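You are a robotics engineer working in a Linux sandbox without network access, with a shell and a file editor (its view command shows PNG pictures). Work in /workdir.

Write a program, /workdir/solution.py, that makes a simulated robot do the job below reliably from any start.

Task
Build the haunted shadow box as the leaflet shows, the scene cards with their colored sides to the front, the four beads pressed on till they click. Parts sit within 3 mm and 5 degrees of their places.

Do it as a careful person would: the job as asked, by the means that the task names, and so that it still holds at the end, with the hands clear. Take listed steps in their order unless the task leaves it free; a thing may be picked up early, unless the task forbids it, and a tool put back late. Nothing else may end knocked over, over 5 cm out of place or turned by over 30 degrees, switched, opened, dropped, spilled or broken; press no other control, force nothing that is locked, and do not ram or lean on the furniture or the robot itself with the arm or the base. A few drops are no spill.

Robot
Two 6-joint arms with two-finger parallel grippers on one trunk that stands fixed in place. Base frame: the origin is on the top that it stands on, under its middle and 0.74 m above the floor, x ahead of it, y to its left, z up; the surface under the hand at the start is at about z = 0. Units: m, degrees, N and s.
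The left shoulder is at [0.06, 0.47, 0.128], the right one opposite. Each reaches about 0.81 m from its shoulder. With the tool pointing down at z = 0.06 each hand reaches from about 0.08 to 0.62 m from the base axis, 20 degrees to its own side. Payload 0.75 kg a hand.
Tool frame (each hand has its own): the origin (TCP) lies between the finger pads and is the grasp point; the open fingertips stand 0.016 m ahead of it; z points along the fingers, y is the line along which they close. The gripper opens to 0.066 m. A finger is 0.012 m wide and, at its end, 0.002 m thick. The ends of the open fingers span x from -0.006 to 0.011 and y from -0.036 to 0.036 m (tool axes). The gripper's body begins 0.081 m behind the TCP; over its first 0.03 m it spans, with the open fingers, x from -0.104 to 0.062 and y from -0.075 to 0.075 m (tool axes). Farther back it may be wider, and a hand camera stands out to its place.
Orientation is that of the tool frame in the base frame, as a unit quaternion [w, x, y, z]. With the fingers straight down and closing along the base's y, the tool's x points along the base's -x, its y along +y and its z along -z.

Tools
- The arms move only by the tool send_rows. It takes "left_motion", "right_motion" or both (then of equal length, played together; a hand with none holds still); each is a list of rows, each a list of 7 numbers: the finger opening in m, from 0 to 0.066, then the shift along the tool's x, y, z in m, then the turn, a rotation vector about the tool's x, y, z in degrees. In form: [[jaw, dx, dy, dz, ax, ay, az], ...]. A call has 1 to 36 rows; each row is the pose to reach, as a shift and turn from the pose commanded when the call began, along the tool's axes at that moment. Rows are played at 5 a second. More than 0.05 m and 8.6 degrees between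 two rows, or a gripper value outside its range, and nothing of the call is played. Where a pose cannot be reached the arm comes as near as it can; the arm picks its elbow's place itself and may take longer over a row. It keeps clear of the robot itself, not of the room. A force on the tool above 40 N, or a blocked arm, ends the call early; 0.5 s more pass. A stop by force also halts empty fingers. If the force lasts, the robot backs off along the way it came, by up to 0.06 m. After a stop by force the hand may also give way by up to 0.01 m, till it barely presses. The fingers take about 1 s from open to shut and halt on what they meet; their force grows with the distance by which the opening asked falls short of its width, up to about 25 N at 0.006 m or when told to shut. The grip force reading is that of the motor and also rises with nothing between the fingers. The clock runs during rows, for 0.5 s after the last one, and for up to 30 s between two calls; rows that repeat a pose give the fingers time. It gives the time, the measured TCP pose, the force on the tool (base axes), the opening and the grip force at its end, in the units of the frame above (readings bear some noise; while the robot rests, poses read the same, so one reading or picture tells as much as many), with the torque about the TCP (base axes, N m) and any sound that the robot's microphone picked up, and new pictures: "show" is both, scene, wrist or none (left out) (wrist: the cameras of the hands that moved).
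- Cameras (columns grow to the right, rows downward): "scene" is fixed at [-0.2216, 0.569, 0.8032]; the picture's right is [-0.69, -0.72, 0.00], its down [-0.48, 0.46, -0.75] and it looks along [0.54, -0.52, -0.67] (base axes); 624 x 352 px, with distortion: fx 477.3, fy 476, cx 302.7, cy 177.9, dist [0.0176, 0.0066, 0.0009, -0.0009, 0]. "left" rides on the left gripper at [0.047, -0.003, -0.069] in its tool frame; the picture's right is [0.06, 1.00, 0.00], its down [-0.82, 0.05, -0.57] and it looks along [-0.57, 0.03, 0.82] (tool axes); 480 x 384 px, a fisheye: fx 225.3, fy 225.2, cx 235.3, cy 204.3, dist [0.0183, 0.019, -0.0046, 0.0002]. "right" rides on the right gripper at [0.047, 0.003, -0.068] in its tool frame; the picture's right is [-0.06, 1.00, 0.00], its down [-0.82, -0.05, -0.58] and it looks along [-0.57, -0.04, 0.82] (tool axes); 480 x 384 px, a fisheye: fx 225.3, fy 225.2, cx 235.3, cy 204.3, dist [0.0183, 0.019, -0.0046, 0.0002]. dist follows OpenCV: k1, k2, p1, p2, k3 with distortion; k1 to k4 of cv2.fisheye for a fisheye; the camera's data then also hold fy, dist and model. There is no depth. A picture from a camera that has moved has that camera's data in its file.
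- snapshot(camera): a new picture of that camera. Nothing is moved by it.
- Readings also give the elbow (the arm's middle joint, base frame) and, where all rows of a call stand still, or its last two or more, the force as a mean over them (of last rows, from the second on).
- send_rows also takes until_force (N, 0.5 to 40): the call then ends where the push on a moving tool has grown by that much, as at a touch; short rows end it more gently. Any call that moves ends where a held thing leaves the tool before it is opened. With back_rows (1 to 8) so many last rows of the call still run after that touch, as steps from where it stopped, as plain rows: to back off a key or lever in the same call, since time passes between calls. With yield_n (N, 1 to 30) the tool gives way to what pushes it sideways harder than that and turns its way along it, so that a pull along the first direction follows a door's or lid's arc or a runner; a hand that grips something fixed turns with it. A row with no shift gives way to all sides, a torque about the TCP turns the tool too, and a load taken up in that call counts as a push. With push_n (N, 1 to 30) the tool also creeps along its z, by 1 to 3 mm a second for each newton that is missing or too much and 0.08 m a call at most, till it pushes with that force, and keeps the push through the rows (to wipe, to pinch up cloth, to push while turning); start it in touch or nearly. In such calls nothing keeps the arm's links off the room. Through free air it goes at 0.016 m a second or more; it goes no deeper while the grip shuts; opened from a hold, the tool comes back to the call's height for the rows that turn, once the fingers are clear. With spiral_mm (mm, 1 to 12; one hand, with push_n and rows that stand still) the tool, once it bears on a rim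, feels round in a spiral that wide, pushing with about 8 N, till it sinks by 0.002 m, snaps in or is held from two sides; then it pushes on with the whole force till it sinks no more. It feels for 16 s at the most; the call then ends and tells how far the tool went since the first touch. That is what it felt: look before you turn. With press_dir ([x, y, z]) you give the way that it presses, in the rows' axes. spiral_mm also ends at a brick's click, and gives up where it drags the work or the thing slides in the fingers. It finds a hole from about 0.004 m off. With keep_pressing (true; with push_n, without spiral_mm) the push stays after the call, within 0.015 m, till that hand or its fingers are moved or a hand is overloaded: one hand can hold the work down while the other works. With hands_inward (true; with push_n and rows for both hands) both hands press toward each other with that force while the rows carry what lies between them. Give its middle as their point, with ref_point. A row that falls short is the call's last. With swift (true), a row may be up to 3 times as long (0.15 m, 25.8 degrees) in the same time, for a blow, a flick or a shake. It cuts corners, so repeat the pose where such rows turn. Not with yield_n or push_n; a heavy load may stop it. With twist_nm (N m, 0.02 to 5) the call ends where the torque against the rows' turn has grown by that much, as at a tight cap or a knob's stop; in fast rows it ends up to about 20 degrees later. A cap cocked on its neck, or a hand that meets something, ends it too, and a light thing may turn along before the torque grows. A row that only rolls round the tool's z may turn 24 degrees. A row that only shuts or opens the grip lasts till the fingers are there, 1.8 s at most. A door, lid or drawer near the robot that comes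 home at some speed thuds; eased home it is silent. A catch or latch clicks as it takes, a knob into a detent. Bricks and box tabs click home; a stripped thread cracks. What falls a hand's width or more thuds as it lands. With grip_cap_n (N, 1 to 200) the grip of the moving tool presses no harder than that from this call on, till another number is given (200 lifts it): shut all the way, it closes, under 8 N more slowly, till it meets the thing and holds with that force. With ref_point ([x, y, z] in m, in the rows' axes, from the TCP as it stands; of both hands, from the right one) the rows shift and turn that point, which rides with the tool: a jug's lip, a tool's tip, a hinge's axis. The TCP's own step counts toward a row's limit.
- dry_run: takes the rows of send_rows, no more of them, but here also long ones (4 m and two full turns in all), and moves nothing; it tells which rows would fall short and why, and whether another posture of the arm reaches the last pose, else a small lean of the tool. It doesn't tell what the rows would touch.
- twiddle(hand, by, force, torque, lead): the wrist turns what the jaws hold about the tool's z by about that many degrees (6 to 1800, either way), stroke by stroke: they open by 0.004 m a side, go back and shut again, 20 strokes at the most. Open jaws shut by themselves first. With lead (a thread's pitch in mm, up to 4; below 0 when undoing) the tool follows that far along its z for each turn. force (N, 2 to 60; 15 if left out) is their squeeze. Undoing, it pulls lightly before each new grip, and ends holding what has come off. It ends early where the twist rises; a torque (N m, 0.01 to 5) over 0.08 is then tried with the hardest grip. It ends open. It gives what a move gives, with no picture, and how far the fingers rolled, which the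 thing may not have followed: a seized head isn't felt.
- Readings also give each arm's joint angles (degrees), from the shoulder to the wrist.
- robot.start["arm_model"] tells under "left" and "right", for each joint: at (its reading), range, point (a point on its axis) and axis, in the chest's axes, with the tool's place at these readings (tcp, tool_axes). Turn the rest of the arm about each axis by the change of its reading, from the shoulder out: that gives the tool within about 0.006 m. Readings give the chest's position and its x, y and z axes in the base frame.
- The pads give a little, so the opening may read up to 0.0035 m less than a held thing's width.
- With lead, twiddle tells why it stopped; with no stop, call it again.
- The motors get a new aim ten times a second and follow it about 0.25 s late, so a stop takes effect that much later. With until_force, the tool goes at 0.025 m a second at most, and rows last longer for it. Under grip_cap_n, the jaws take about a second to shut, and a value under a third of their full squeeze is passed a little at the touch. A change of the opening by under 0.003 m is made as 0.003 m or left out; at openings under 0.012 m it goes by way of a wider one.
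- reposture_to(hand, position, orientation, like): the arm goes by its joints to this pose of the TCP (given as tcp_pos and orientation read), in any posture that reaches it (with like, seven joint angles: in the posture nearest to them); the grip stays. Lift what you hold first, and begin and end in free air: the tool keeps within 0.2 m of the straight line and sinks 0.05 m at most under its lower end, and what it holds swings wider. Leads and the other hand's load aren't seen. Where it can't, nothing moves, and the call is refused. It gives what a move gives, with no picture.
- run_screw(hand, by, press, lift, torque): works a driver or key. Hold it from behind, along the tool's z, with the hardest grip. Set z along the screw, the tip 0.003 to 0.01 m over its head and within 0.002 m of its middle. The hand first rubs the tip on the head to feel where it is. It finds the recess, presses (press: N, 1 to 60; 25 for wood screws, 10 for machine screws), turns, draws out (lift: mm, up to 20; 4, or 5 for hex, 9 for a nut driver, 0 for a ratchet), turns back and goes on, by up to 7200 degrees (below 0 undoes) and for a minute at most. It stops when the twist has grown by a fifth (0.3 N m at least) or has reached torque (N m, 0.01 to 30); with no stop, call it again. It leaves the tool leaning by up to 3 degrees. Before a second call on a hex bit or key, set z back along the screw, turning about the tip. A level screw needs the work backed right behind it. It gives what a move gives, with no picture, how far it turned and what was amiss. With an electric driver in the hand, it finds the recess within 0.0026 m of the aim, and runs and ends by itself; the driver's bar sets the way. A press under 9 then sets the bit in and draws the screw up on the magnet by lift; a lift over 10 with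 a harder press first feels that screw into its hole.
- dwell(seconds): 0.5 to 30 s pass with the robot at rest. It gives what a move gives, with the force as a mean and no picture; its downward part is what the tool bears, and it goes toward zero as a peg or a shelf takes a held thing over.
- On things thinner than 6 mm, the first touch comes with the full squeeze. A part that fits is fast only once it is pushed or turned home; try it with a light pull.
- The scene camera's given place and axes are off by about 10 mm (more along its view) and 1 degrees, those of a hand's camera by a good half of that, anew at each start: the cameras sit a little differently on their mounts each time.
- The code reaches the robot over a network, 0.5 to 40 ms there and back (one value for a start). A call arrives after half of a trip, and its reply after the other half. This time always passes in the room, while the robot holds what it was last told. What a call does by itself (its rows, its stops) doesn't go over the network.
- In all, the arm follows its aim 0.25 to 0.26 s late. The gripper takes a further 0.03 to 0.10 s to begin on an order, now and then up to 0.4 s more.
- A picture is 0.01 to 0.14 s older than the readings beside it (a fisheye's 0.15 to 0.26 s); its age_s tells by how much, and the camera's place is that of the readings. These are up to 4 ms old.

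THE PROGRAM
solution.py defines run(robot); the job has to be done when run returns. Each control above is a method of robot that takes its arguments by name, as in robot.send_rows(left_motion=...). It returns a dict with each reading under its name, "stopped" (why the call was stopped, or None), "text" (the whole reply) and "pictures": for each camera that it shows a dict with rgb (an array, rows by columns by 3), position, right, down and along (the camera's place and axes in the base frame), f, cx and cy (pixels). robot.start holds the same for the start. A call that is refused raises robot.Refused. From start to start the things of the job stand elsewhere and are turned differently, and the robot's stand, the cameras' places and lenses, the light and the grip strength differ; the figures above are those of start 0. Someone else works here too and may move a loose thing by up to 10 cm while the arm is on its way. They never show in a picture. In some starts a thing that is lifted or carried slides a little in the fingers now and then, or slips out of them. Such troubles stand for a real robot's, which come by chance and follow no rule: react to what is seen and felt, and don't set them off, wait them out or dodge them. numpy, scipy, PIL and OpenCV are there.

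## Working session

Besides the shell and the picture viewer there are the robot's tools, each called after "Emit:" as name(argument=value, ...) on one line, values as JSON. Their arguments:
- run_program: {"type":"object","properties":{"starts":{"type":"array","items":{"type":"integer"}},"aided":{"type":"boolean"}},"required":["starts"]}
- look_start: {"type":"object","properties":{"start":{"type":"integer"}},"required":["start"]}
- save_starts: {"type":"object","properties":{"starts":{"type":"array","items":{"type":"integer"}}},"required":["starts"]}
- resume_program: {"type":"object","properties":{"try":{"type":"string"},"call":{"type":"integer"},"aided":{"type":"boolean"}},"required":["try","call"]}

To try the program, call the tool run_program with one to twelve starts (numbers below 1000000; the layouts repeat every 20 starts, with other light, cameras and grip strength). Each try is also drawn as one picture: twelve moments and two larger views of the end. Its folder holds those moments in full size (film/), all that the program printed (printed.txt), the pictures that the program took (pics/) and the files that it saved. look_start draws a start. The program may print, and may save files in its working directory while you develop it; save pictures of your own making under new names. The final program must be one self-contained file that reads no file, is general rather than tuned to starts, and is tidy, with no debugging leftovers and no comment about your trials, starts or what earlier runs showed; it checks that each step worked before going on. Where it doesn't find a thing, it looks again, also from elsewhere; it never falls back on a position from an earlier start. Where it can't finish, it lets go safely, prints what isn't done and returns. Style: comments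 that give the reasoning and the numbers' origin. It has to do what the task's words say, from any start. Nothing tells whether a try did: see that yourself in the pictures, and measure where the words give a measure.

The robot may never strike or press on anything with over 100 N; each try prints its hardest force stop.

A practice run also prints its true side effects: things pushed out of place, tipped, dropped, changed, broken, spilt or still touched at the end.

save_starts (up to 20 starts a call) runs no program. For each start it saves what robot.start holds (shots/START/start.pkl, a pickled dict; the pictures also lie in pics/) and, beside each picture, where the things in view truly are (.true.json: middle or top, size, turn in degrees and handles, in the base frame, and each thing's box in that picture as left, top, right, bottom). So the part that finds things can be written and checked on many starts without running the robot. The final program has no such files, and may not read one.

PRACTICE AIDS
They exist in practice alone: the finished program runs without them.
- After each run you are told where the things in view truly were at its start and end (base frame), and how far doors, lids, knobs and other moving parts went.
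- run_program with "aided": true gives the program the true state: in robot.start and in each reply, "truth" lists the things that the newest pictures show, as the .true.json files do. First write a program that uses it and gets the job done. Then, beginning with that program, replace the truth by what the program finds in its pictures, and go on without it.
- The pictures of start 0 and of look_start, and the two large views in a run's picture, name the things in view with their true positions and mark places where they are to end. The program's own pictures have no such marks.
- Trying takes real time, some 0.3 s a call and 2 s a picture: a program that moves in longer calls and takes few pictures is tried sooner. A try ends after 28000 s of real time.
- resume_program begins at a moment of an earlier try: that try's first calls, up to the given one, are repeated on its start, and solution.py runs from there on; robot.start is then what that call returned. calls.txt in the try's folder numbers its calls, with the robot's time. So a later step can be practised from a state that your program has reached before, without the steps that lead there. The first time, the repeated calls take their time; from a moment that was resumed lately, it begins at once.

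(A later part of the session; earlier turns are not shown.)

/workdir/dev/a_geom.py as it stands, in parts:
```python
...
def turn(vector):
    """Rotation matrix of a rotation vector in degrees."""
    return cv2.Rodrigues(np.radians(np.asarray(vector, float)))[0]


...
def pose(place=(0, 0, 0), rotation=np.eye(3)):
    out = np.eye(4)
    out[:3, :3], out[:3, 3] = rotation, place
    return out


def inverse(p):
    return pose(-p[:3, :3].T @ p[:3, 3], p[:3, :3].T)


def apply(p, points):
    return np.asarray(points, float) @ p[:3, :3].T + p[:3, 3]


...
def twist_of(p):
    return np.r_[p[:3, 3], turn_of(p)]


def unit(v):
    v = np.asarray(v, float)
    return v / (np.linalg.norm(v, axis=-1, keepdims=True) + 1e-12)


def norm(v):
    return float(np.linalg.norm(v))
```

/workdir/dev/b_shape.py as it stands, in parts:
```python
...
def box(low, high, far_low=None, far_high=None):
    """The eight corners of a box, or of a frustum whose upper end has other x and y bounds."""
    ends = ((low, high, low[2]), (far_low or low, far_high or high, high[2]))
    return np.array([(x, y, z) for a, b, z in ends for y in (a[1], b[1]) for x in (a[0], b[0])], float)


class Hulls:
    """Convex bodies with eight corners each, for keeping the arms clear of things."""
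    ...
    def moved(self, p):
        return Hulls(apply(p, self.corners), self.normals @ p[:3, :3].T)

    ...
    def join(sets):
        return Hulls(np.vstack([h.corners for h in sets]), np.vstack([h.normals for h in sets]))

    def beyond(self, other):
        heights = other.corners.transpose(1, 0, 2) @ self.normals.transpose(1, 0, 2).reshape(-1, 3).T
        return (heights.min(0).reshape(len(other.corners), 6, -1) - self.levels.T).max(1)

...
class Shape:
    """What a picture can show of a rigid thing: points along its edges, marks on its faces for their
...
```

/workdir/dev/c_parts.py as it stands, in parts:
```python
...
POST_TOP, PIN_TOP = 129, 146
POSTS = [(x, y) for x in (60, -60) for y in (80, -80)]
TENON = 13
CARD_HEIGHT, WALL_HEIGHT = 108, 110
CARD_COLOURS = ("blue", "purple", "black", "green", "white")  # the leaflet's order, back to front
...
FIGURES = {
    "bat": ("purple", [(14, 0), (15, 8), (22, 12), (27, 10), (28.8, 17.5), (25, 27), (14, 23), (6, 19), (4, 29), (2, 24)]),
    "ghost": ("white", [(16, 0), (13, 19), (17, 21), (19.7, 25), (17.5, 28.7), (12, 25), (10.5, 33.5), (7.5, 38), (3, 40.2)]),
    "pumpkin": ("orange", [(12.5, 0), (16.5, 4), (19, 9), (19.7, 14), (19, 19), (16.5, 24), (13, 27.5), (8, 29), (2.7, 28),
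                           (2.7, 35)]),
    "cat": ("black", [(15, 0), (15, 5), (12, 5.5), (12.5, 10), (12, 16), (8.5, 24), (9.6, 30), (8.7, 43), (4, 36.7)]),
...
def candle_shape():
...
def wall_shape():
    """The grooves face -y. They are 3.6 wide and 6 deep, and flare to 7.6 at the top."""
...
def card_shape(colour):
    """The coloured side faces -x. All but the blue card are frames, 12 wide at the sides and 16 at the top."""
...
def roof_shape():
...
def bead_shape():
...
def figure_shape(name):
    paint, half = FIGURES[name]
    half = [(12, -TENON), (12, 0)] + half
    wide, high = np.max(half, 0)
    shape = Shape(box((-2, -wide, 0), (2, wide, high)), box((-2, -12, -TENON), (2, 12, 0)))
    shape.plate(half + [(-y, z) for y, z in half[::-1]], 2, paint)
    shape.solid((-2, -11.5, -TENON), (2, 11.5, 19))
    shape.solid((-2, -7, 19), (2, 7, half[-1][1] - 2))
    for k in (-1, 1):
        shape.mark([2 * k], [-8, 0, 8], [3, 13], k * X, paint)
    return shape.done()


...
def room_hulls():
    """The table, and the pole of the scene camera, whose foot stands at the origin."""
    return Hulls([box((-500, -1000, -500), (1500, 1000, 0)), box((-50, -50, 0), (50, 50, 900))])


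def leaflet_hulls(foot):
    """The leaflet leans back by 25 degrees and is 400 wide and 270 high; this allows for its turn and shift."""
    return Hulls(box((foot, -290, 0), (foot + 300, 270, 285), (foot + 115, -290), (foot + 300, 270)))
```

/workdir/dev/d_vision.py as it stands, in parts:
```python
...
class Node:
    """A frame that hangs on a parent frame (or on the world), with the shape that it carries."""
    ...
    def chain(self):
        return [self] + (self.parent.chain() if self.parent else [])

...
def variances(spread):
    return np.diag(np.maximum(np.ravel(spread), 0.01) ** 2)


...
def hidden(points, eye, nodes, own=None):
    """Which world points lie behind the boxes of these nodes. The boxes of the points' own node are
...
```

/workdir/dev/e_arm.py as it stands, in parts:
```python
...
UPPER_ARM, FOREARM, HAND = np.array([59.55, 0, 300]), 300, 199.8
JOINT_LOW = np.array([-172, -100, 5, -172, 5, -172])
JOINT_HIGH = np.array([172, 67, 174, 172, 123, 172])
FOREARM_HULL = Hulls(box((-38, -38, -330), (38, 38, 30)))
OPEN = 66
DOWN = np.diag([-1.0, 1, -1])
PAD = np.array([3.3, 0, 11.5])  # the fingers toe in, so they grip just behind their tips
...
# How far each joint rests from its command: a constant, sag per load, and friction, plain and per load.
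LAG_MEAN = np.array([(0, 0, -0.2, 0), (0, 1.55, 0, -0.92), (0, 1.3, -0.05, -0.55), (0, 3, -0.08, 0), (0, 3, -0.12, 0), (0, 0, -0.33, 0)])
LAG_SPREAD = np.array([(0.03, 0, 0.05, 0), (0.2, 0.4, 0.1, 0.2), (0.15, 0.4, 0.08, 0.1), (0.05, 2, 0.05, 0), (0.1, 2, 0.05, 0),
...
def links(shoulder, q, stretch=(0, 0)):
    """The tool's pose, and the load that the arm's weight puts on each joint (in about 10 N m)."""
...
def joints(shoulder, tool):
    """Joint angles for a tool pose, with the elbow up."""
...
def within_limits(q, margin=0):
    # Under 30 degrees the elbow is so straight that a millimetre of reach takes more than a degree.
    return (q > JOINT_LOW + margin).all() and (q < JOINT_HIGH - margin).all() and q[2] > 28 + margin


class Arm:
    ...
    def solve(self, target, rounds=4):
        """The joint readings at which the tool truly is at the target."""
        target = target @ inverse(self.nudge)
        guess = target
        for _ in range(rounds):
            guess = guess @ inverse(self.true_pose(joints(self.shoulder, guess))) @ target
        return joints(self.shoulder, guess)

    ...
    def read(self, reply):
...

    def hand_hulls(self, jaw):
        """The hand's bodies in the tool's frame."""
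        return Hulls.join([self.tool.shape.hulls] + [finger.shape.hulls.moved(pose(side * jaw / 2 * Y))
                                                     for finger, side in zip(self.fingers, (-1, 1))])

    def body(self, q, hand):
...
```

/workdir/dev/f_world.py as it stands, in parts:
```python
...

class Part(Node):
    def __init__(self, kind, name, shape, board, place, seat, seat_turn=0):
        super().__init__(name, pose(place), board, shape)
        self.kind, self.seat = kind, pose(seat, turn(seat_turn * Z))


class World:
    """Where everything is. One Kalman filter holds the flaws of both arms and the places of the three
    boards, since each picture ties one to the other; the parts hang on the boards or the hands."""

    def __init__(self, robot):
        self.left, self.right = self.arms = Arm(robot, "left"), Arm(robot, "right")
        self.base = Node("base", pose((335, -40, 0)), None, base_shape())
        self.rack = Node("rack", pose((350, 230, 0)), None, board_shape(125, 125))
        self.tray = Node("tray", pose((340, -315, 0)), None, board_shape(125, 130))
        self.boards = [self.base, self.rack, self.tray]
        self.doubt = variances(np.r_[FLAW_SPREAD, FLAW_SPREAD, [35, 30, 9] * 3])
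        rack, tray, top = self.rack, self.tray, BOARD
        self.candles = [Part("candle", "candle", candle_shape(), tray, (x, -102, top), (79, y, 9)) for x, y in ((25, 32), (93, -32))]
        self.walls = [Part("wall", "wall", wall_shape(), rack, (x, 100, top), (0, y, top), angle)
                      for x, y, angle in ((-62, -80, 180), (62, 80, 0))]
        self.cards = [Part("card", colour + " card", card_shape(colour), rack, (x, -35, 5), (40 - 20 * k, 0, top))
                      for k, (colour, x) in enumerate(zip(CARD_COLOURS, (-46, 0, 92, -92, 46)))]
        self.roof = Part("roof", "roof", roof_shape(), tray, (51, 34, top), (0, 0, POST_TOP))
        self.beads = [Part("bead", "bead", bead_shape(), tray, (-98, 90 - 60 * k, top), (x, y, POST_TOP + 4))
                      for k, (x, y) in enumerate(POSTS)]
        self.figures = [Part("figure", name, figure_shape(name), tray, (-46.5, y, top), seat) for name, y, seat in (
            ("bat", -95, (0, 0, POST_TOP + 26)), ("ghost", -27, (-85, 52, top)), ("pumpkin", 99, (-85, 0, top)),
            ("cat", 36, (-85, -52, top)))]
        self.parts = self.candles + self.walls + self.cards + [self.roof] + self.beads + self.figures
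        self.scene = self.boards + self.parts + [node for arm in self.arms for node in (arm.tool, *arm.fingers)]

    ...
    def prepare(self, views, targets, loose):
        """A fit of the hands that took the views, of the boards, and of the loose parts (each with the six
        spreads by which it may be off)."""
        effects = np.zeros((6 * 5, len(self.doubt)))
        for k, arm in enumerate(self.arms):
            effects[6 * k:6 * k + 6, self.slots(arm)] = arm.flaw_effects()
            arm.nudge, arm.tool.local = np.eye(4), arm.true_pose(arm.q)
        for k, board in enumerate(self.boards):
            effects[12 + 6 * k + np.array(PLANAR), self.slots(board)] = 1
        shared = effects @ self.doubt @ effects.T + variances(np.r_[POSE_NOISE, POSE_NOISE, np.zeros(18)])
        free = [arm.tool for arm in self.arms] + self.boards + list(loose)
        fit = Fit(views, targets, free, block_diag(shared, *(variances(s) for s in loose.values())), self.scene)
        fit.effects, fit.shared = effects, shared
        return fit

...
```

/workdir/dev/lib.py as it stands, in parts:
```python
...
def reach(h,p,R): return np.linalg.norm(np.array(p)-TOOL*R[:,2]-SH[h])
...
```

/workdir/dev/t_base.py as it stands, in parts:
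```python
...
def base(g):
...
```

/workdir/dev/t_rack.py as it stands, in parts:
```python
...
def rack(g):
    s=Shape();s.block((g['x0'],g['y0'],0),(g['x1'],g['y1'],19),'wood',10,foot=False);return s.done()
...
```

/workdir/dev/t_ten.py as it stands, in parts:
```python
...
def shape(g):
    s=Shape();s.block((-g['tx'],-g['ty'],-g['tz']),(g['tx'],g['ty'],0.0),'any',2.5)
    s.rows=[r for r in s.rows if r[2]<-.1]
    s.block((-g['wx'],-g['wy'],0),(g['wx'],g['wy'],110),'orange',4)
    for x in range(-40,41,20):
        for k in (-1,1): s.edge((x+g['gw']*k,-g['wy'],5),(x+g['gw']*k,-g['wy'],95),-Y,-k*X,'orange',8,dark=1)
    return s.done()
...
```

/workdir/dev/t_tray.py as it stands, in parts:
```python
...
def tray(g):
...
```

```bash
cd /workdir/dev; python3 - <<'E'
s=open('e_arm.py').read()
s=s.replace("(0, 1.55, 0, -0.92), (0, 1.3, -0.05, -0.55)","(0, 1.35, -0.05, -0.87), (0.05, 1.5, -0.18, -0.62)")
s=s.replace("JOINT_LOW = np.array([-172, -100, 5, -172, 5, -172])\nJOINT_HIGH = np.array([172, 67, 174, 172, 123, 172])",
"""# The limits keep off the stops, off a straight wrist, and off an elbow so straight that a millimetre of
# reach takes more than a degree.
JOINT_LOW = np.array([-120, -80, 28, -120, 12, -172])
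JOINT_HIGH = np.array([120, 67, 170, 120, 123, 172])""")
s=s.replace('''    # Under 30 degrees the elbow is so straight that a millimetre of reach takes more than a degree.
    return (q > JOINT_LOW + margin).all() and (q < JOINT_HIGH - margin).all() and q[2] > 28 + margin
''','''    return (q > JOINT_LOW + margin).all() and (q < JOINT_HIGH - margin).all()
''')
s=s.replace('''    def hand_hulls(self, jaw):
        """The hand's bodies in the tool's frame."""
        return Hulls.join([self.tool.shape.hulls] + [finger.shape.hulls.moved(pose(side * jaw / 2 * Y))
                                                     for finger, side in zip(self.fingers, (-1, 1))])
''','''    def hand_hulls(self, jaw, part=None, grasp=None):
        """The hand's bodies in the tool's frame, with a part held by a grasp (the tool in the part's frame)."""
        hulls = [finger.shape.hulls.moved(pose(side * jaw / 2 * Y)) for finger, side in zip(self.fingers, (-1, 1))]
        return Hulls.join(hulls + [self.tool.shape.hulls] + ([part.shape.hulls.moved(inverse(grasp))] if part else []))

    def grasp(self):
        return inverse(self.pinch.local @ self.held.local)

    def load(self):
        if self.held:
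            return self.hand_hulls(self.opening, self.held, self.grasp())
        return self.hand_hulls(max(self.opening, self.jaw))
''')
open('e_arm.py','w').write(s)

s=open('f_world.py').read()
a=s.index('class Part');b=s.index('class World')
s=s[:a]+'''class Grip:
    """A way to hold a part: the pads meet at a point, along an axis that is turned about z from y; the
    fingers lean about that axis. tool is the tool's pose in the part's frame."""

    def __init__(self, point, heading, lean, width, cost=0.0, slack=14):
        rotation = turn(heading * Z) @ turn(-lean * Y) @ DOWN
        self.tool = pose(point - rotation @ PAD, rotation)
        self.width, self.jaw, self.cost = width, min(width + slack, OPEN), cost + (lean / 40) ** 2


def grips(points, headings, leans, width, cost=lambda point: 0.0, **more):
    return [Grip(np.array(point, float), heading, lean, width, cost(point), **more)
            for point in points for heading in headings for lean in leans]


class Part(Node):
    """seat is the part's place in the base's frame; it goes in from depth above that, its tip first."""

    turns, tip, gates = (0,), np.zeros(3), (22 * Z,)

    def __init__(self, name, shape, board, place, seat, seat_turn=0):
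        super().__init__(name, pose(place), board, shape)
        self.seat = pose(seat, turn(seat_turn * Z))


class Candle(Part):
    depth, turns = 10, range(0, 360, 30)
    grips = grips([(0, 0, 19.5)], turns, (-40, -25, -12, 0, 12, 25, 40), 36)


class Wall(Part):
    # It comes in sideways between its posts, which leave 5 mm at each end.
    depth, tip, gates = TENON, -TENON * Z, (-30 * Y + 6 * Z, 30 * Y + 6 * Z)
    grips = grips([(x, 0, 88) for x in (-30, -10, 10, 30)], (0, 180), range(-60, 61, 15), 14, lambda p: (p[0] / 40) ** 2)


class Card(Part):
    depth = WALL_HEIGHT
    grips = grips([(0, y, 100) for y in range(-45, 46, 15)], (-90, 90), range(-50, 51, 10), 3, lambda p: (p[1] / 45) ** 2, slack=11)


class Roof(Part):
    depth = PIN_TOP - POST_TOP
    grips = grips([(0, y, 15) for y in (-10, 0)], (-90, 90), range(-45, 46, 9), 20, lambda p: (p[1] / 15) ** 2)


class Bead(Part):
    depth, turns = PIN_TOP - POST_TOP - 4, range(0, 360, 30)
    grips = grips([(0, 0, 10)], turns, (-50, -40, -28, -15, 0, 15, 28, 40, 50), 15.6)


class Figure(Part):
    depth, tip = TENON, -TENON * Z

    def __init__(self, name, *more):
        super().__init__(name, figure_shape(name), *more)
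        outline = np.array(FIGURES[name][1])
        wide, height = outline[np.argmax(outline[:, 0] * (outline[:, 1] > 12))]
        self.grips = grips([(0, 0, 14)], (-90, 90), range(-45, 46, 15), 4)
        if name == "cat":
            wide, height = 9.6, 30
        # Under the roof's edge there is no room for a finger behind a figure: those are held by their edges.
        self.grips += grips([(0, 0, height)], (0, 180), range(-56, 57, 8), 2 * wide, lambda p: 2, slack=10)


'''+s[b:]
a=s.index('        self.candles =');b=s.index('        self.parts =')
s=s[:a]+'''        self.candles = [Candle("candle", candle_shape(), tray, (x, -102, top), (79, y, 9)) for x, y in ((25, 32), (93, -32))]
        self.walls = [Wall("wall", wall_shape(), rack, (x, 100, top), (0, y, top), angle)
                      for x, y, angle in ((-62, -80, 180), (62, 80, 0))]
        self.cards = [Card(colour + " card", card_shape(colour), rack, (x, -35, 5), (40 - 20 * k, 0, top))
                      for k, (colour, x) in enumerate(zip(CARD_COLOURS, (-46, 0, 92, -92, 46)))]
        self.roof = Roof("roof", roof_shape(), tray, (51, 34, top), (0, 0, POST_TOP))
        self.beads = [Bead("bead", bead_shape(), tray, (-98, 90 - 60 * k, top), (x, y, POST_TOP + 4)) for k, (x, y) in enumerate(POSTS)]
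        self.figures = [Figure(name, tray, (-46.5, y, top), seat) for name, y, seat in (
            ("bat", -95, (0, 0, POST_TOP + 26)), ("ghost", -27, (-85, 52, top)), ("pumpkin", 99, (-85, 0, top)),
            ("cat", 36, (-85, -52, top)))]
'''+s[b:]
s=s.replace('''        self.base = Node("base"''','''        self.left.other, self.right.other = self.right, self.left
        self.room = Hulls.join([room_hulls(), leaflet_hulls(470)])
        self.base = Node("base"''')
s=s.replace("*(variances(s) for s in loose.values())","*(s if np.ndim(s) == 2 else variances(s) for s in loose.values())")
open('f_world.py','w').write(s)
E
cat > g_plan.py <<'E'
from f_world import *

SAFE_GAP = 16  # a moving arm strays up to about 10 mm from its path
SAFE_HEIGHT = 165  # over the pins, wherever the base may have been moved to


def ease(t):
    t = np.clip(t, 0, 1)
    return t * t * (3 - 2 * t)


def back(tool, distance):
    return tool @ pose(-distance * Z)


def quick_joints(arm, tool, margin=3):
    """Joint readings good enough for planning, or None if the pose is out of reach."""
    if not within_limits(joints(arm.shoulder, tool), -12):
        return None
    q = arm.solve(tool, 2)
    return q if within_limits(q, margin) else None


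class Planner:
    """Chooses grips, viewpoints and routes that the arms can reach and that keep clear of everything."""

    def __init__(self, world):
        self.world = world

    def obstacles(self, *without):
        loose = [n for n in self.world.boards + self.world.parts if n not in without and all(n is not a.held for a in self.world.arms)]
        return Hulls.join([self.world.room] + [n.shape.hulls.moved(n.world()) for n in loose])

    def strain(self, arm, tools, hand, obstacles):
        """What it costs to take these tool poses in turn: infinite if one is out of reach or touches something."""
        qs = []
        for tool in tools:
            qs.append(quick_joints(arm, tool))
            if qs[-1] is None or abs(qs[-1][5] - qs[0][5]) > 90:
                return np.inf
        gap = min(arm.body(q, hand).gap(obstacles) for q in qs)
        if gap < 1.5:
            return np.inf
        room = np.minimum(np.array(qs) - JOINT_LOW, JOINT_HIGH - np.array(qs)).min(0)
        return (5 / gap) ** 2 + (6 / room.min()) ** 2 + (12 / room[2]) ** 2

    def way_out(self, part):
        """The poses through which a part leaves its place."""
        rise = 22 if isinstance(part, (Wall, Card, Figure)) else 15
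        return [part.world(), pose(rise * Z) @ part.world()]

    def pick_strain(self, arm, part, grip):
        tool = part.world() @ grip.tool
        tools = [back(tool, 60), back(tool, 25)] + [p @ grip.tool for p in self.way_out(part)]
        return self.strain(arm, tools, arm.hand_hulls(grip.jaw), self.obstacles(part))

    def way_in(self, part, angle, gate):
        """The poses through which a part comes to its seat: a gate in free air, just over the rim, and home."""
        seat = self.world.base.world() @ part.seat
        return [seat @ pose(lift, turn(angle * Z)) for lift in ((part.depth + 5) * Z + gate, (part.depth + 5) * Z, 0 * Z)]

    def seating(self, arm, part, tool, jaw):
        """The best turn and gate for seating a part held with the tool at that pose in its frame, and the cost."""
        obstacles, hand, best = self.obstacles(part), arm.hand_hulls(jaw), (np.inf, None, None)
        for angle in part.turns:
            for gate in part.gates:
                way = self.way_in(part, angle, gate)
                cost = self.strain(arm, [p @ tool for p in way] + [back(way[-1] @ tool, 40)], hand, obstacles)
                if cost < best[0]:
                    gap = part.shape.hulls.moved(way[0]).gap(obstacles)
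                    best = min(best, (cost + (5 / max(gap, 0.1)) ** 2, angle, gate), key=lambda b: b[0])
        return best

    def direct_grip(self, part, arms):
        """The best arm and grip to take a part and seat it without changing hands."""
        best, seatings = (np.inf, None, None), {}
        for grip in sorted(part.grips, key=lambda g: g.cost):
            for arm in arms:
                if grip.cost < best[0]:
                    cost = grip.cost + self.pick_strain(arm, part, grip)
                    if cost < best[0]:
                        # Grips that differ only by a turn of a round part are seated alike.
                        key = (arm, round(grip.tool[2, 0], 3)) if len(part.turns) > 1 else (arm, grip)
                        if key not in seatings:
                            seatings[key] = self.seating(arm, part, grip.tool, grip.jaw)[0]
                        best = min(best, (cost + seatings[key], arm, grip), key=lambda b: b[0])
        return best

    def seatable(self, arm, part):
        """The grips with which an arm can seat a part, the best first."""
        costs = [(grip.cost + self.seating(arm, part, grip.tool, grip.jaw)[0], grip) for grip in part.grips]
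        return sorted((c for c in costs if c[0] < np.inf), key=lambda c: c[0])

    def meeting(self, giver, part, tool, jaw, wanted):
        """Where the other hand can take over a part held with the tool at that pose in its frame, with one of
        the wanted grips: the cost, the part's pose and the grip."""
        taker, obstacles = giver.other, self.obstacles(part)
        giving = Hulls.join([giver.hand_hulls(jaw).moved(back(tool, d)) for d in (0, 40)])
        for cost, grip in wanted:
            hand = taker.hand_hulls(grip.jaw)
            gap = min(hand.moved(back(grip.tool, d)).gap(giving) for d in (0, 25, 60))
            if gap < 6:
                continue
            # The two hands come from their own sides and from above; what is left free is a turn about y.
            towards = -tool[:3, 2] - grip.tool[:3, 2]
            apart = unit((tool[:3, 3] - HAND * tool[:3, 2] - grip.tool[:3, 3] + HAND * grip.tool[:3, 2]) * giver.side)
            across = unit(np.cross(apart, towards))
            upright = np.array([across, apart, np.cross(across, apart)])
            middle, best = (tool[:3, 3] + grip.tool[:3, 3]) / 2, (np.inf, None)
            for place in ((200, -60, 290), (200, 0, 290), (200, 60, 290), (270, -60, 290), (270, 0, 290), (270, 60, 290)):
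                for lean in (0, 25, 50):
                    for sway in (0, -20, 20):
                        rotation = turn(-lean * Y) @ turn(sway * X) @ upright
                        at = pose(place - rotation @ middle, rotation)
                        strain = self.strain(giver, [at @ tool, back(at @ tool, 40)], giver.hand_hulls(jaw, part, tool), obstacles)
                        if strain < best[0]:
                            held = Hulls.join([obstacles, giver.body(giver.solve(at @ tool, 2), giver.hand_hulls(jaw))])
                            strain += self.strain(taker, [back(at @ grip.tool, 70), at @ grip.tool], hand, held)
                            best = min(best, (strain, at), key=lambda b: b[0])
            if best[0] < np.inf:
                return cost + best[0], best[1], grip
        return np.inf, None, None

    def relay_grip(self, part):
        """The best arm and grip to take a part that the other hand will seat."""
        best = (np.inf, None, None)
        for arm in self.world.arms:
            picks = sorted(((g.cost + self.pick_strain(arm, part, g), g) for g in part.grips), key=lambda p: p[0])
            wanted = self.seatable(arm.other, part) if picks[0][0] < np.inf else []
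            for cost, grip in picks:
                if wanted and cost + wanted[0][0] < best[0] - 1:
                    best = min(best, (cost + self.meeting(arm, part, grip.tool, grip.jaw, wanted[:12])[0], arm, grip), key=lambda b: b[0])
        return best

    def route(self, arm, goal, partner=True):
        """Joint readings, a row each, along an arc to the goal, or None. Turning back the shoulder lifts the
        hand wherever it is, so the arcs differ in that; if none will do, they are bent at random."""
        hand, start, obstacles = arm.load(), arm.q, self.obstacles()
        if partner:
            obstacles = Hulls.join([obstacles, arm.other.body(arm.other.q, arm.other.load())])
        ends = [arm.body(q, hand) for q in (start, goal)]
        ends = [(body.corners[:-1].mean((0, 1)), body.gap(obstacles), body.corners[..., 2].min()) for body in ends]
        t, random, best = np.linspace(0, 1, 61)[:, None], np.random.default_rng(0), (-np.inf, None)
        for trial, lift in enumerate([0, 5, 10, 16, 23, 31, 40] + list(random.uniform(5, 35, 50))):
            delay, bump = min(lift / 70, 0.25), ease(t / 0.4) * ease((1 - t) / 0.4)
            path = start + (goal - start) * ease((t - delay) / (1 - 2 * delay))
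            path += bump * lift * np.c_[0 * t, 0 * t - 1, 0 * t, 0 * t, np.cos(np.radians(path[:, 3])), 0 * t]
            if trial > 6:
                path += bump * random.normal(size=6) * [12, 8, 15, 15, 15, 25]
            path = np.clip(path, np.minimum(JOINT_LOW + 2, np.minimum(start, goal)), np.maximum(JOINT_HIGH - 2, np.maximum(start, goal)))
            path, spare = self.rows(arm, path), np.inf
            for q in np.vstack([path, (np.vstack([start, path[:-1]]) + path) / 2])[random.permutation(2 * len(path))]:
                body = arm.body(q, hand)
                middle, lowest = body.corners[:-1].mean((0, 1)), body.corners[..., 2].min()
                aside = [norm((middle - end[0])[:2]) for end in ends]
                gap = min([SAFE_GAP] + [end[1] - 2.5 + 0.2 * max(d - 15, 0) for end, d in zip(ends, aside)])
                height = min([SAFE_HEIGHT] + [end[2] - 25 + 0.8 * d for end, d in zip(ends, aside)])
                spare = min(spare, body.gap(obstacles) - gap, max(lowest - height, -2))
                if spare <= best[0]:
                    break
            best = max(best, (spare, path), key=lambda b: b[0])
            if best[0] >= 0 or trial >= 6 and best[0] >= -2:
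                break
        return best[1] if best[0] > -5 else None

    @staticmethod
    def rows(arm, path):
        """Space a path into rows of at most 32 mm and 6.5 degrees that start and end gently."""
        tools = np.array([links(arm.shoulder, q)[0] for q in path])
        shifts = np.linalg.norm(np.diff(tools[:, :3, 3], axis=0), axis=1)
        turns = np.degrees(Rotation.from_matrix(tools[:-1, :3, :3].transpose(0, 2, 1) @ tools[1:, :3, :3]).magnitude())
        length = np.r_[0, np.cumsum(np.max([shifts / 32, turns / 6.5, np.abs(np.diff(path, axis=0)).max(1) / 9], 0) + 1e-6)]
        speed = np.r_[0.25, 0.6, np.ones(int(np.ceil(max(length[-1] - 1.7, 0)))), 0.6, 0.25]
        return np.array([np.interp(np.cumsum(speed) / speed.sum() * length[-1], length, column) for column in path.T]).T

    def vantage(self, arm, points, keep_clear=(), ranges=(130, 170, 220, 280), elevations=(15, 30, 45, 60), taken=()):
        """Joint readings from which an arm's camera sees most of the points, from near by and from another
        side than the eyes already taken; None if there are none."""
        middle, hand = points.mean(0), arm.hand_hulls(OPEN) if not arm.held else arm.load()
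        obstacles = Hulls.join([self.obstacles(), *keep_clear])
        scene = [n for n in self.world.scene if arm.tool not in n.chain()]
        choices = []
        for heading in range(0, 360, 20):
            for elevation in elevations:
                way = turn(heading * Z) @ turn(-elevation * Y) @ X
                fresh = min([1] + [0.3 + norm(np.cross(way, unit(eye - middle))) for eye in taken])
                choices += [(fresh * 200 / (100 + distance), middle + distance * way) for distance in ranges]
        best = (0, None)
        for worth, eye in sorted(choices, key=lambda c: -c[0]):
            if worth <= best[0]:
                break
            seen = None
            for roll in (0, 40, -40, 80, -80, 180):
                # The fingers fill the picture's lower half, so the points go 20 degrees above its middle.
                sight = unit(middle - eye)
                right = unit(np.cross(Z, sight))
                axes = np.array([right, np.cross(sight, right), sight]).T @ turn(roll * Z) @ turn(-20 * X)
                q = quick_joints(arm, pose(eye, axes) @ inverse(arm.camera.local), 6)
                if q is None:
                    continue
                seen = 1 - hidden(points, eye, scene).mean() if seen is None else seen
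                value = worth * seen ** 2 - 0.0006 * np.abs(q - arm.q).max()
                if value > best[0] and arm.body(q, hand).gap(obstacles) > SAFE_GAP + 4:
                    best = (value, q)
        return best[1]
E
cat > t_plan.py <<'E'
import pickle,time,sys,json,glob
from g_plan import *
np.set_printoptions(precision=1,suppress=True,linewidth=200)
class Fake: pass
def world(s):
    r=Fake();r.start=pickle.load(open(f'../shots/{s}/start.pkl','rb'));w=World(r)
    for a in w.arms:
        p=r.start['pictures'][a.name];a.camera.local=inverse(links(a.shoulder,a.q)[0])@pose(1000*np.array(p['position']),Rotation.from_matrix(np.array([p['right'],p['down'],p['along']],float).T).as_matrix())
    T=json.load(open(glob.glob(f'../shots/{s}/**/*scene.true.json',recursive=True)[0]))['things']
    g=lambda n:[pose([t['centre'][0]*1000,t['centre'][1]*1000,0],turn(Z*(t['yaw']+90))) for t in T if n in t['name']][0]
    w.base.local=g('base');w.rack.local=g('purple')@pose((0,35,0));w.tray.local=g('roof')@pose((-51,-34,0))
    w.room=Hulls.join([room_hulls(),leaflet_hulls(w.rack.local[0,3]+150)])
    return w
def show(g):
    if g is None: return None
    R=g.tool[:3,:3];return f'pad{apply(g.tool,PAD)} z{R[:,2]*10} x{R[:,0]*10}'
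if __name__=='__main__':
  for s in eval(sys.argv[1]):
    w=world(s);P=Planner(w);print('start',s,twist_of(w.base.local)[[0,1,5]])
    for part in w.parts:
        t=time.time();c,arm,g=P.direct_grip(part,w.arms);how='direct'
        if c==np.inf: c,arm,g=P.relay_grip(part);how='relay'
        if len(sys.argv)>2 or c>5 : print(f'  {part.name:12s} {how} {c:5.1f}',arm and arm.name,show(g),f'{time.time()-t:.1f}s')
        part.parent,part.local=w.base,part.seat.copy()
E
python3 t_plan.py "[0,4]" v
```

```text
start 0 [336. -47.   4.]
  candle       direct   3.8 right pad[ 0.   0.  19.5] z[-0.  -2.1 -9.8] x[-0.  -9.8  2.1] 0.4s
  candle       direct   2.0 right pad[ 0.   0.  19.5] z[  0.   0. -10.] x[-10.   0.   0.] 0.4s
  wall         relay   3.5 left pad[-30.   0.  88.] z[ 7.1  0.  -7.1] x[-7.1  0.  -7.1] 1.0s
  wall         direct   0.6 left pad[-10.   0.  88.] z[  0.   0. -10.] x[-10.   0.   0.] 0.1s
  blue card    direct   2.2 left pad[  0.  15. 100.] z[ 0.  -6.4 -7.7] x[-0.   7.7 -6.4] 0.6s
  purple card  relay   7.2 left pad[  0.  30. 100.] z[-0.  -5.  -8.7] x[-0.  -8.7  5. ] 1.7s
  black card   relay   5.8 left pad[  0.  30. 100.] z[-0.  -5.  -8.7] x[-0.  -8.7  5. ] 1.4s
  green card   relay   5.5 left pad[  0.  15. 100.] z[-0.  -6.4 -7.7] x[-0.  -7.7  6.4] 2.1s
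  white card   relay   5.3 left pad[  0.  15. 100.] z[-0.  -6.4 -7.7] x[-0.  -7.7  6.4] 1.7s
  roof         direct   0.8 right pad[ 0.  0. 15.] z[-0.   1.6 -9.9] x[-0.   9.9  1.6] 0.1s
  bead         direct   6.6 right pad[ 0.  0. 10.] z[ 2.3 -4.1 -8.8] x[-4.4  7.6 -4.7] 0.4s
  bead         direct   2.6 right pad[ 0.  0. 10.] z[  0.   0. -10.] x[-8.7 -5.   0. ] 0.4s
  bead         direct   4.4 right pad[ 0.  0. 10.] z[-2.2  1.3 -9.7] x[ 8.4 -4.8 -2.6] 0.4s
  bead         direct   2.6 right pad[ 0.  0. 10.] z[  0.   0. -10.] x[-10.   0.   0.] 0.4s
  bat          direct   1.4 right pad[ 0.  0. 14.] z[-0.   2.6 -9.7] x[-0.   9.7  2.6] 0.1s
  ghost        direct   3.5 right pad[ 0.  0. 25.] z[ 4.1 -0.  -9.1] x[ 9.1 -0.   4.1] 0.2s
  pumpkin      relay   inf None None 0.5s
  cat          direct   2.9 right pad[ 0.  0. 30.] z[ 2.8 -0.  -9.6] x[ 9.6 -0.   2.8] 0.2s
start 4 [382. -24.  11.]
  candle       direct   4.7 right pad[ 0.   0.  19.5] z[-0.  -4.2 -9.1] x[ 0.   9.1 -4.2] 0.3s
  candle       relay   inf None None 1.1s
  wall         relay   3.5 left pad[-30.   0.  88.] z[ 7.1  0.  -7.1] x[-7.1  0.  -7.1] 0.9s
  wall         direct   0.7 left pad[-10.   0.  88.] z[  0.   0. -10.] x[-10.   0.   0.] 0.1s
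  blue card    direct   2.1 left pad[  0.  15. 100.] z[ 0.  -6.4 -7.7] x[-0.   7.7 -6.4] 0.6s
  purple card  relay   inf None None 1.2s
  black card   relay   inf None None 1.1s
  green card   relay   inf None None 1.6s
  white card   relay  16.3 left pad[  0.  30. 100.] z[-0.  -5.  -8.7] x[-0.  -8.7  5. ] 1.3s
  roof         direct   1.2 right pad[ 0.  0. 15.] z[-0.   3.1 -9.5] x[-0.   9.5  3.1] 0.1s
  bead         direct   8.4 right pad[ 0.  0. 10.] z[ 3.2 -5.6 -7.7] x[-3.8  6.6 -6.4] 0.4s
  bead         direct   4.3 right pad[ 0.  0. 10.] z[-2.2  1.3 -9.7] x[ 8.4 -4.8 -2.6] 0.4s
  bead         direct   4.7 right pad[ 0.  0. 10.] z[-2.6  0.  -9.7] x[-9.7  0.   2.6] 0.4s
  bead         direct   2.5 right pad[ 0.  0. 10.] z[  0.   0. -10.] x[-10.   0.   0.] 0.4s
  bat          direct   2.0 right pad[ 0.  0. 14.] z[-0.   5.  -8.7] x[-0.   8.7  5. ] 0.1s
  ghost        direct   3.3 right pad[ 0.  0. 25.] z[ 4.1 -0.  -9.1] x[ 9.1 -0.   4.1] 0.2s
  pumpkin      relay   inf None None 0.4s
  cat          direct   2.8 right pad[ 0.  0. 30.] z[ 2.8 -0.  -9.6] x[ 9.6 -0.   2.8] 0.2s
```

```bash
cd /workdir/dev; python3 - <<'E'
s=open('c_parts.py').read()
s=s.replace('''    wide, high = np.max(half, 0)
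    shape = Shape(box((-2, -wide, 0), (2, wide, high)), box((-2, -12, -TENON), (2, 12, 0)))
''','''    (wide, waist), high = max(half), max(z for _, z in half)
    crown = max(y for y, z in half if z > high - 9)
    shape = Shape(box((-2, -12, -TENON), (2, 12, 0)), box((-2, -wide, 0), (2, wide, waist + 4)),
                  box((-2, -wide, waist + 4), (2, wide, high), (-2, -crown), (2, crown)))
''')
open('c_parts.py','w').write(s)
s=open('f_world.py').read()
s=s.replace('''    """seat is the part's place in the base's frame; it goes in from depth above that, its tip first."""

    turns, tip, gates = (0,), np.zeros(3), (22 * Z,)
''','''    """seat is the part's place in the base's frame. It goes in from depth above that, its tip first, and is
    let go when it is drop short of it."""

    turns, tip, gates, drop = (0,), np.zeros(3), (22 * Z,), 0
''')
s=s.replace('''    depth = WALL_HEIGHT
''','''    # The fingers stay above the card behind; the grooves guide the last few millimetres.
    depth, drop = WALL_HEIGHT, 8
''')
s=s.replace('''("bat", -95, (0, 0, POST_TOP + 26)), ("ghost", -27, (-85, 52, top)), ("pumpkin", 99, (-85, 0, top)),
            ("cat", 36, (-85, -52, top)))]''','''("pumpkin", 99, (-85, 0, top)), ("ghost", -27, (-85, 52, top)), ("cat", 36, (-85, -52, top)),
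            ("bat", -95, (0, 0, POST_TOP + 26)))]''')
open('f_world.py','w').write(s)
s=open('g_plan.py').read()
s=s.replace("(part.depth + 5) * Z, 0 * Z)]","(part.depth + 5) * Z, part.drop * Z)]")
open('g_plan.py','w').write(s)
E
cat > t_c.py <<'E'
from t_plan import *
w=world(4);P=Planner(w);w.candles[0].parent,w.candles[0].local=w.base,w.candles[0].seat
part=w.candles[1];arm=w.right;ob=P.obstacles(part);hand=arm.hand_hulls(50)
for lean in (-40,-32,-25,-18,-12,0,12,18,25,32,40):
    row=[]
    for h in range(0,360,15):
        g=Grip(np.array([0,0,19.5]),h,lean,36);way=P.way_in(part,0,22*Z);qs=[quick_joints(arm,p@g.tool) for p in way]
        row.append('   .' if any(q is None for q in qs) else '%4.0f'%min(arm.body(q,hand).gap(ob) for q in qs))
    print('%4d'%lean,''.join(row))
E
python3 t_c.py
```

```text
 -40    .   .   .   .   .   .   .   .   . -16  -8  -6 -15 -23 -16 -20 -23 -22  -9 -17   .   .   .   .
 -32    .   .   .   .   .   .   .   .   . -11  -6  -9 -15 -23   . -23 -24 -24 -20 -19   .   .   .   .
 -25    .   .   .   .   .   .   .   .   .   .  -5 -12 -15 -23   . -23 -24 -24 -23 -20   .   .   .   .
 -18    .   .   .   .   .   .   .   .   .   .  -9 -13 -15 -23   . -18 -14 -13 -15 -20   .   .   .   .
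 -12    .   .   .   .   .   .   .   .   .   . -12 -15 -19 -23   .   .  -5  -5  -5 -13   .   .   .   .
   0    .   .   .   .   .   .   .   .   .   .   .   .   .   .   .   .   .   .   .   .   .   .   .   .
  12  -20 -21 -11  -1  -9 -10   1   .   .   .   .   .   .   .   .   .   .   .   .   .   .   . -17 -18
  18  -15 -21 -18 -13 -10 -10 -10 -16   .   .   .   .   .   .   .   .   .   .   .   .   .   . -14 -16
  25  -15 -23 -20 -23 -21 -20 -22 -20   .   .   .   .   .   .   .   .   .   .   .   .   .   . -10 -14
  32  -15 -23 -19 -23 -24 -24 -22 -19   .   .   .   .   .   .   .   .   .   .   .   .   .   .  -5 -12
  40  -15 -23 -16 -20 -23 -22 -14 -16   .   .   .   .   .   .   .   .   .   .   .   .   . -12  -6  -9
```

```bash
cd /workdir/dev; cat > t_c.py <<'E'
from t_plan import *
import collections
names=['f-','f-up','f+','f+up','rail','cam','bracket','neck','wrist','forearm']
for s in (4,18,12,9):
  w=world(s);P=Planner(w);print(s,twist_of(w.base.local)[[0,1,5]])
  for k in (0,1):
   for arm in w.arms:
    part=w.candles[k];ob=P.obstacles(part);hand=arm.hand_hulls(44);res=[]
    for lean in range(-48,49,6):
      for h in range(0,360,10):
        g=Grip(np.array([0,0,21]),h,lean,36);way=P.way_in(part,0,12*Z);way[-1]=way[-1]@pose(4*Z);qs=[quick_joints(arm,p@g.tool) for p in way]
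        if any(q is None for q in qs): continue
        G=np.min([np.maximum(b.beyond(ob),ob.beyond(b).T) for b in [arm.body(q,hand) for q in qs]],0);i,j=np.unravel_index(G.argmin(),G.shape)
        res.append((round(G.min(),1),lean,h,names[j],int(i)))
    print('  ',k,arm.name,[(float(a),*b) for a,*b in sorted(res)[::-1][:5]])
E
python3 t_c.py
```

```text
4 [382. -24.  11.]
   0 left [(4.5, -6, 100, 'neck', 8), (4.3, -6, 110, 'neck', 8), (0.8, -42, 200, 'f-', 4), (0.6, -48, 200, 'bracket', 3), (0.4, 48, 20, 'f+', 4)]
   0 right [(8.4, 18, 70, 'f-', 3), (8.4, -18, 240, 'f+', 3), (8.1, 24, 90, 'f-', 3), (8.1, 24, 80, 'f-', 3), (8.1, 24, 70, 'f-', 3)]
   1 left [(8.1, 24, 300, 'f-', 3), (8.1, 24, 290, 'f-', 3), (8.1, 24, 280, 'f-', 3), (8.1, 24, 270, 'f+', 3), (7.7, 30, 310, 'rail', 8)]
   1 right [(4.5, -6, 260, 'neck', 9), (4.3, -6, 250, 'neck', 9), (4.3, -6, 240, 'neck', 9), (3.5, 6, 40, 'f-up', 5), (2.5, -6, 230, 'f+up', 5)]
18 [370. -64.   4.]
   0 left [(-2.0, 48, 270, 'f-', 4), (-5.2, -48, 190, 'f-', 4), (-6.4, -42, 190, 'f-', 4), (-6.6, 48, 10, 'f+', 4), (-7.9, 42, 10, 'f+', 4)]
   0 right [(8.4, 18, 120, 'f-', 3), (8.4, 18, 110, 'f-', 3), (8.4, 18, 100, 'f-', 3), (8.4, 18, 90, 'f-', 3), (8.4, 18, 80, 'f-', 3)]
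   1 left [(7.7, 30, 310, 'rail', 8), (4.4, 30, 290, 'cam', 4), (4.1, 42, 330, 'f-up', 5), (3.4, -30, 130, 'bracket', 6), (2.9, 30, 300, 'wrist', 8)]
   1 right [(9.3, -6, 30, 'f+', 3), (8.4, 18, 290, 'f+', 3), (8.4, 18, 280, 'f+', 3), (8.4, -18, 120, 'f-', 3), (8.1, 24, 300, 'f+', 3)]
12 [343. -45. -12.]
   0 left [(0.8, -42, 200, 'f-', 4), (0.6, -48, 200, 'bracket', 3), (0.4, 48, 20, 'f+', 4), (-1.6, -36, 200, 'f-', 4), (-1.9, -12, 110, 'rail', 8)]
   0 right [(9.3, -6, 330, 'f+', 3), (8.8, -12, 320, 'f+', 3), (8.4, 18, 150, 'f-', 3), (8.4, 18, 140, 'f-', 3), (8.4, 18, 130, 'f-', 3)]
   1 left [(8.1, -24, 120, 'f+', 3), (7.7, 30, 310, 'rail', 8), (4.4, 30, 290, 'cam', 4), (4.1, 42, 330, 'f-up', 5), (2.9, 30, 300, 'wrist', 8)]
   1 right [(9.3, -6, 30, 'f-', 3), (8.8, -12, 40, 'f+', 3), (8.4, 18, 290, 'f+', 3), (8.4, 18, 280, 'f+', 3), (8.4, 18, 270, 'f+', 3)]
9 [353. -37.   0.]
   0 left [(0.8, -42, 200, 'f-', 4), (0.6, -48, 200, 'bracket', 3), (0.4, 48, 20, 'f+', 4), (-0.5, 12, 270, 'f-up', 4), (-0.7, 12, 310, 'cam', 4)]
   0 right [(8.4, 18, 90, 'f-', 3), (8.4, 18, 80, 'f+', 3), (8.4, 18, 70, 'f+', 3), (8.4, -18, 240, 'f+', 3), (8.1, 24, 90, 'f-', 3)]
   1 left [(8.1, 24, 300, 'f-', 3), (8.1, 24, 290, 'f-', 3), (8.1, 24, 280, 'f+', 3), (7.7, 30, 310, 'rail', 8), (4.4, 30, 290, 'cam', 4)]
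   1 right [(8.4, 18, 290, 'f+', 3), (8.4, -18, 120, 'f-', 3), (8.1, 24, 300, 'f+', 3), (8.1, -24, 120, 'f-', 3), (7.7, 30, 310, 'rail', 8)]
```

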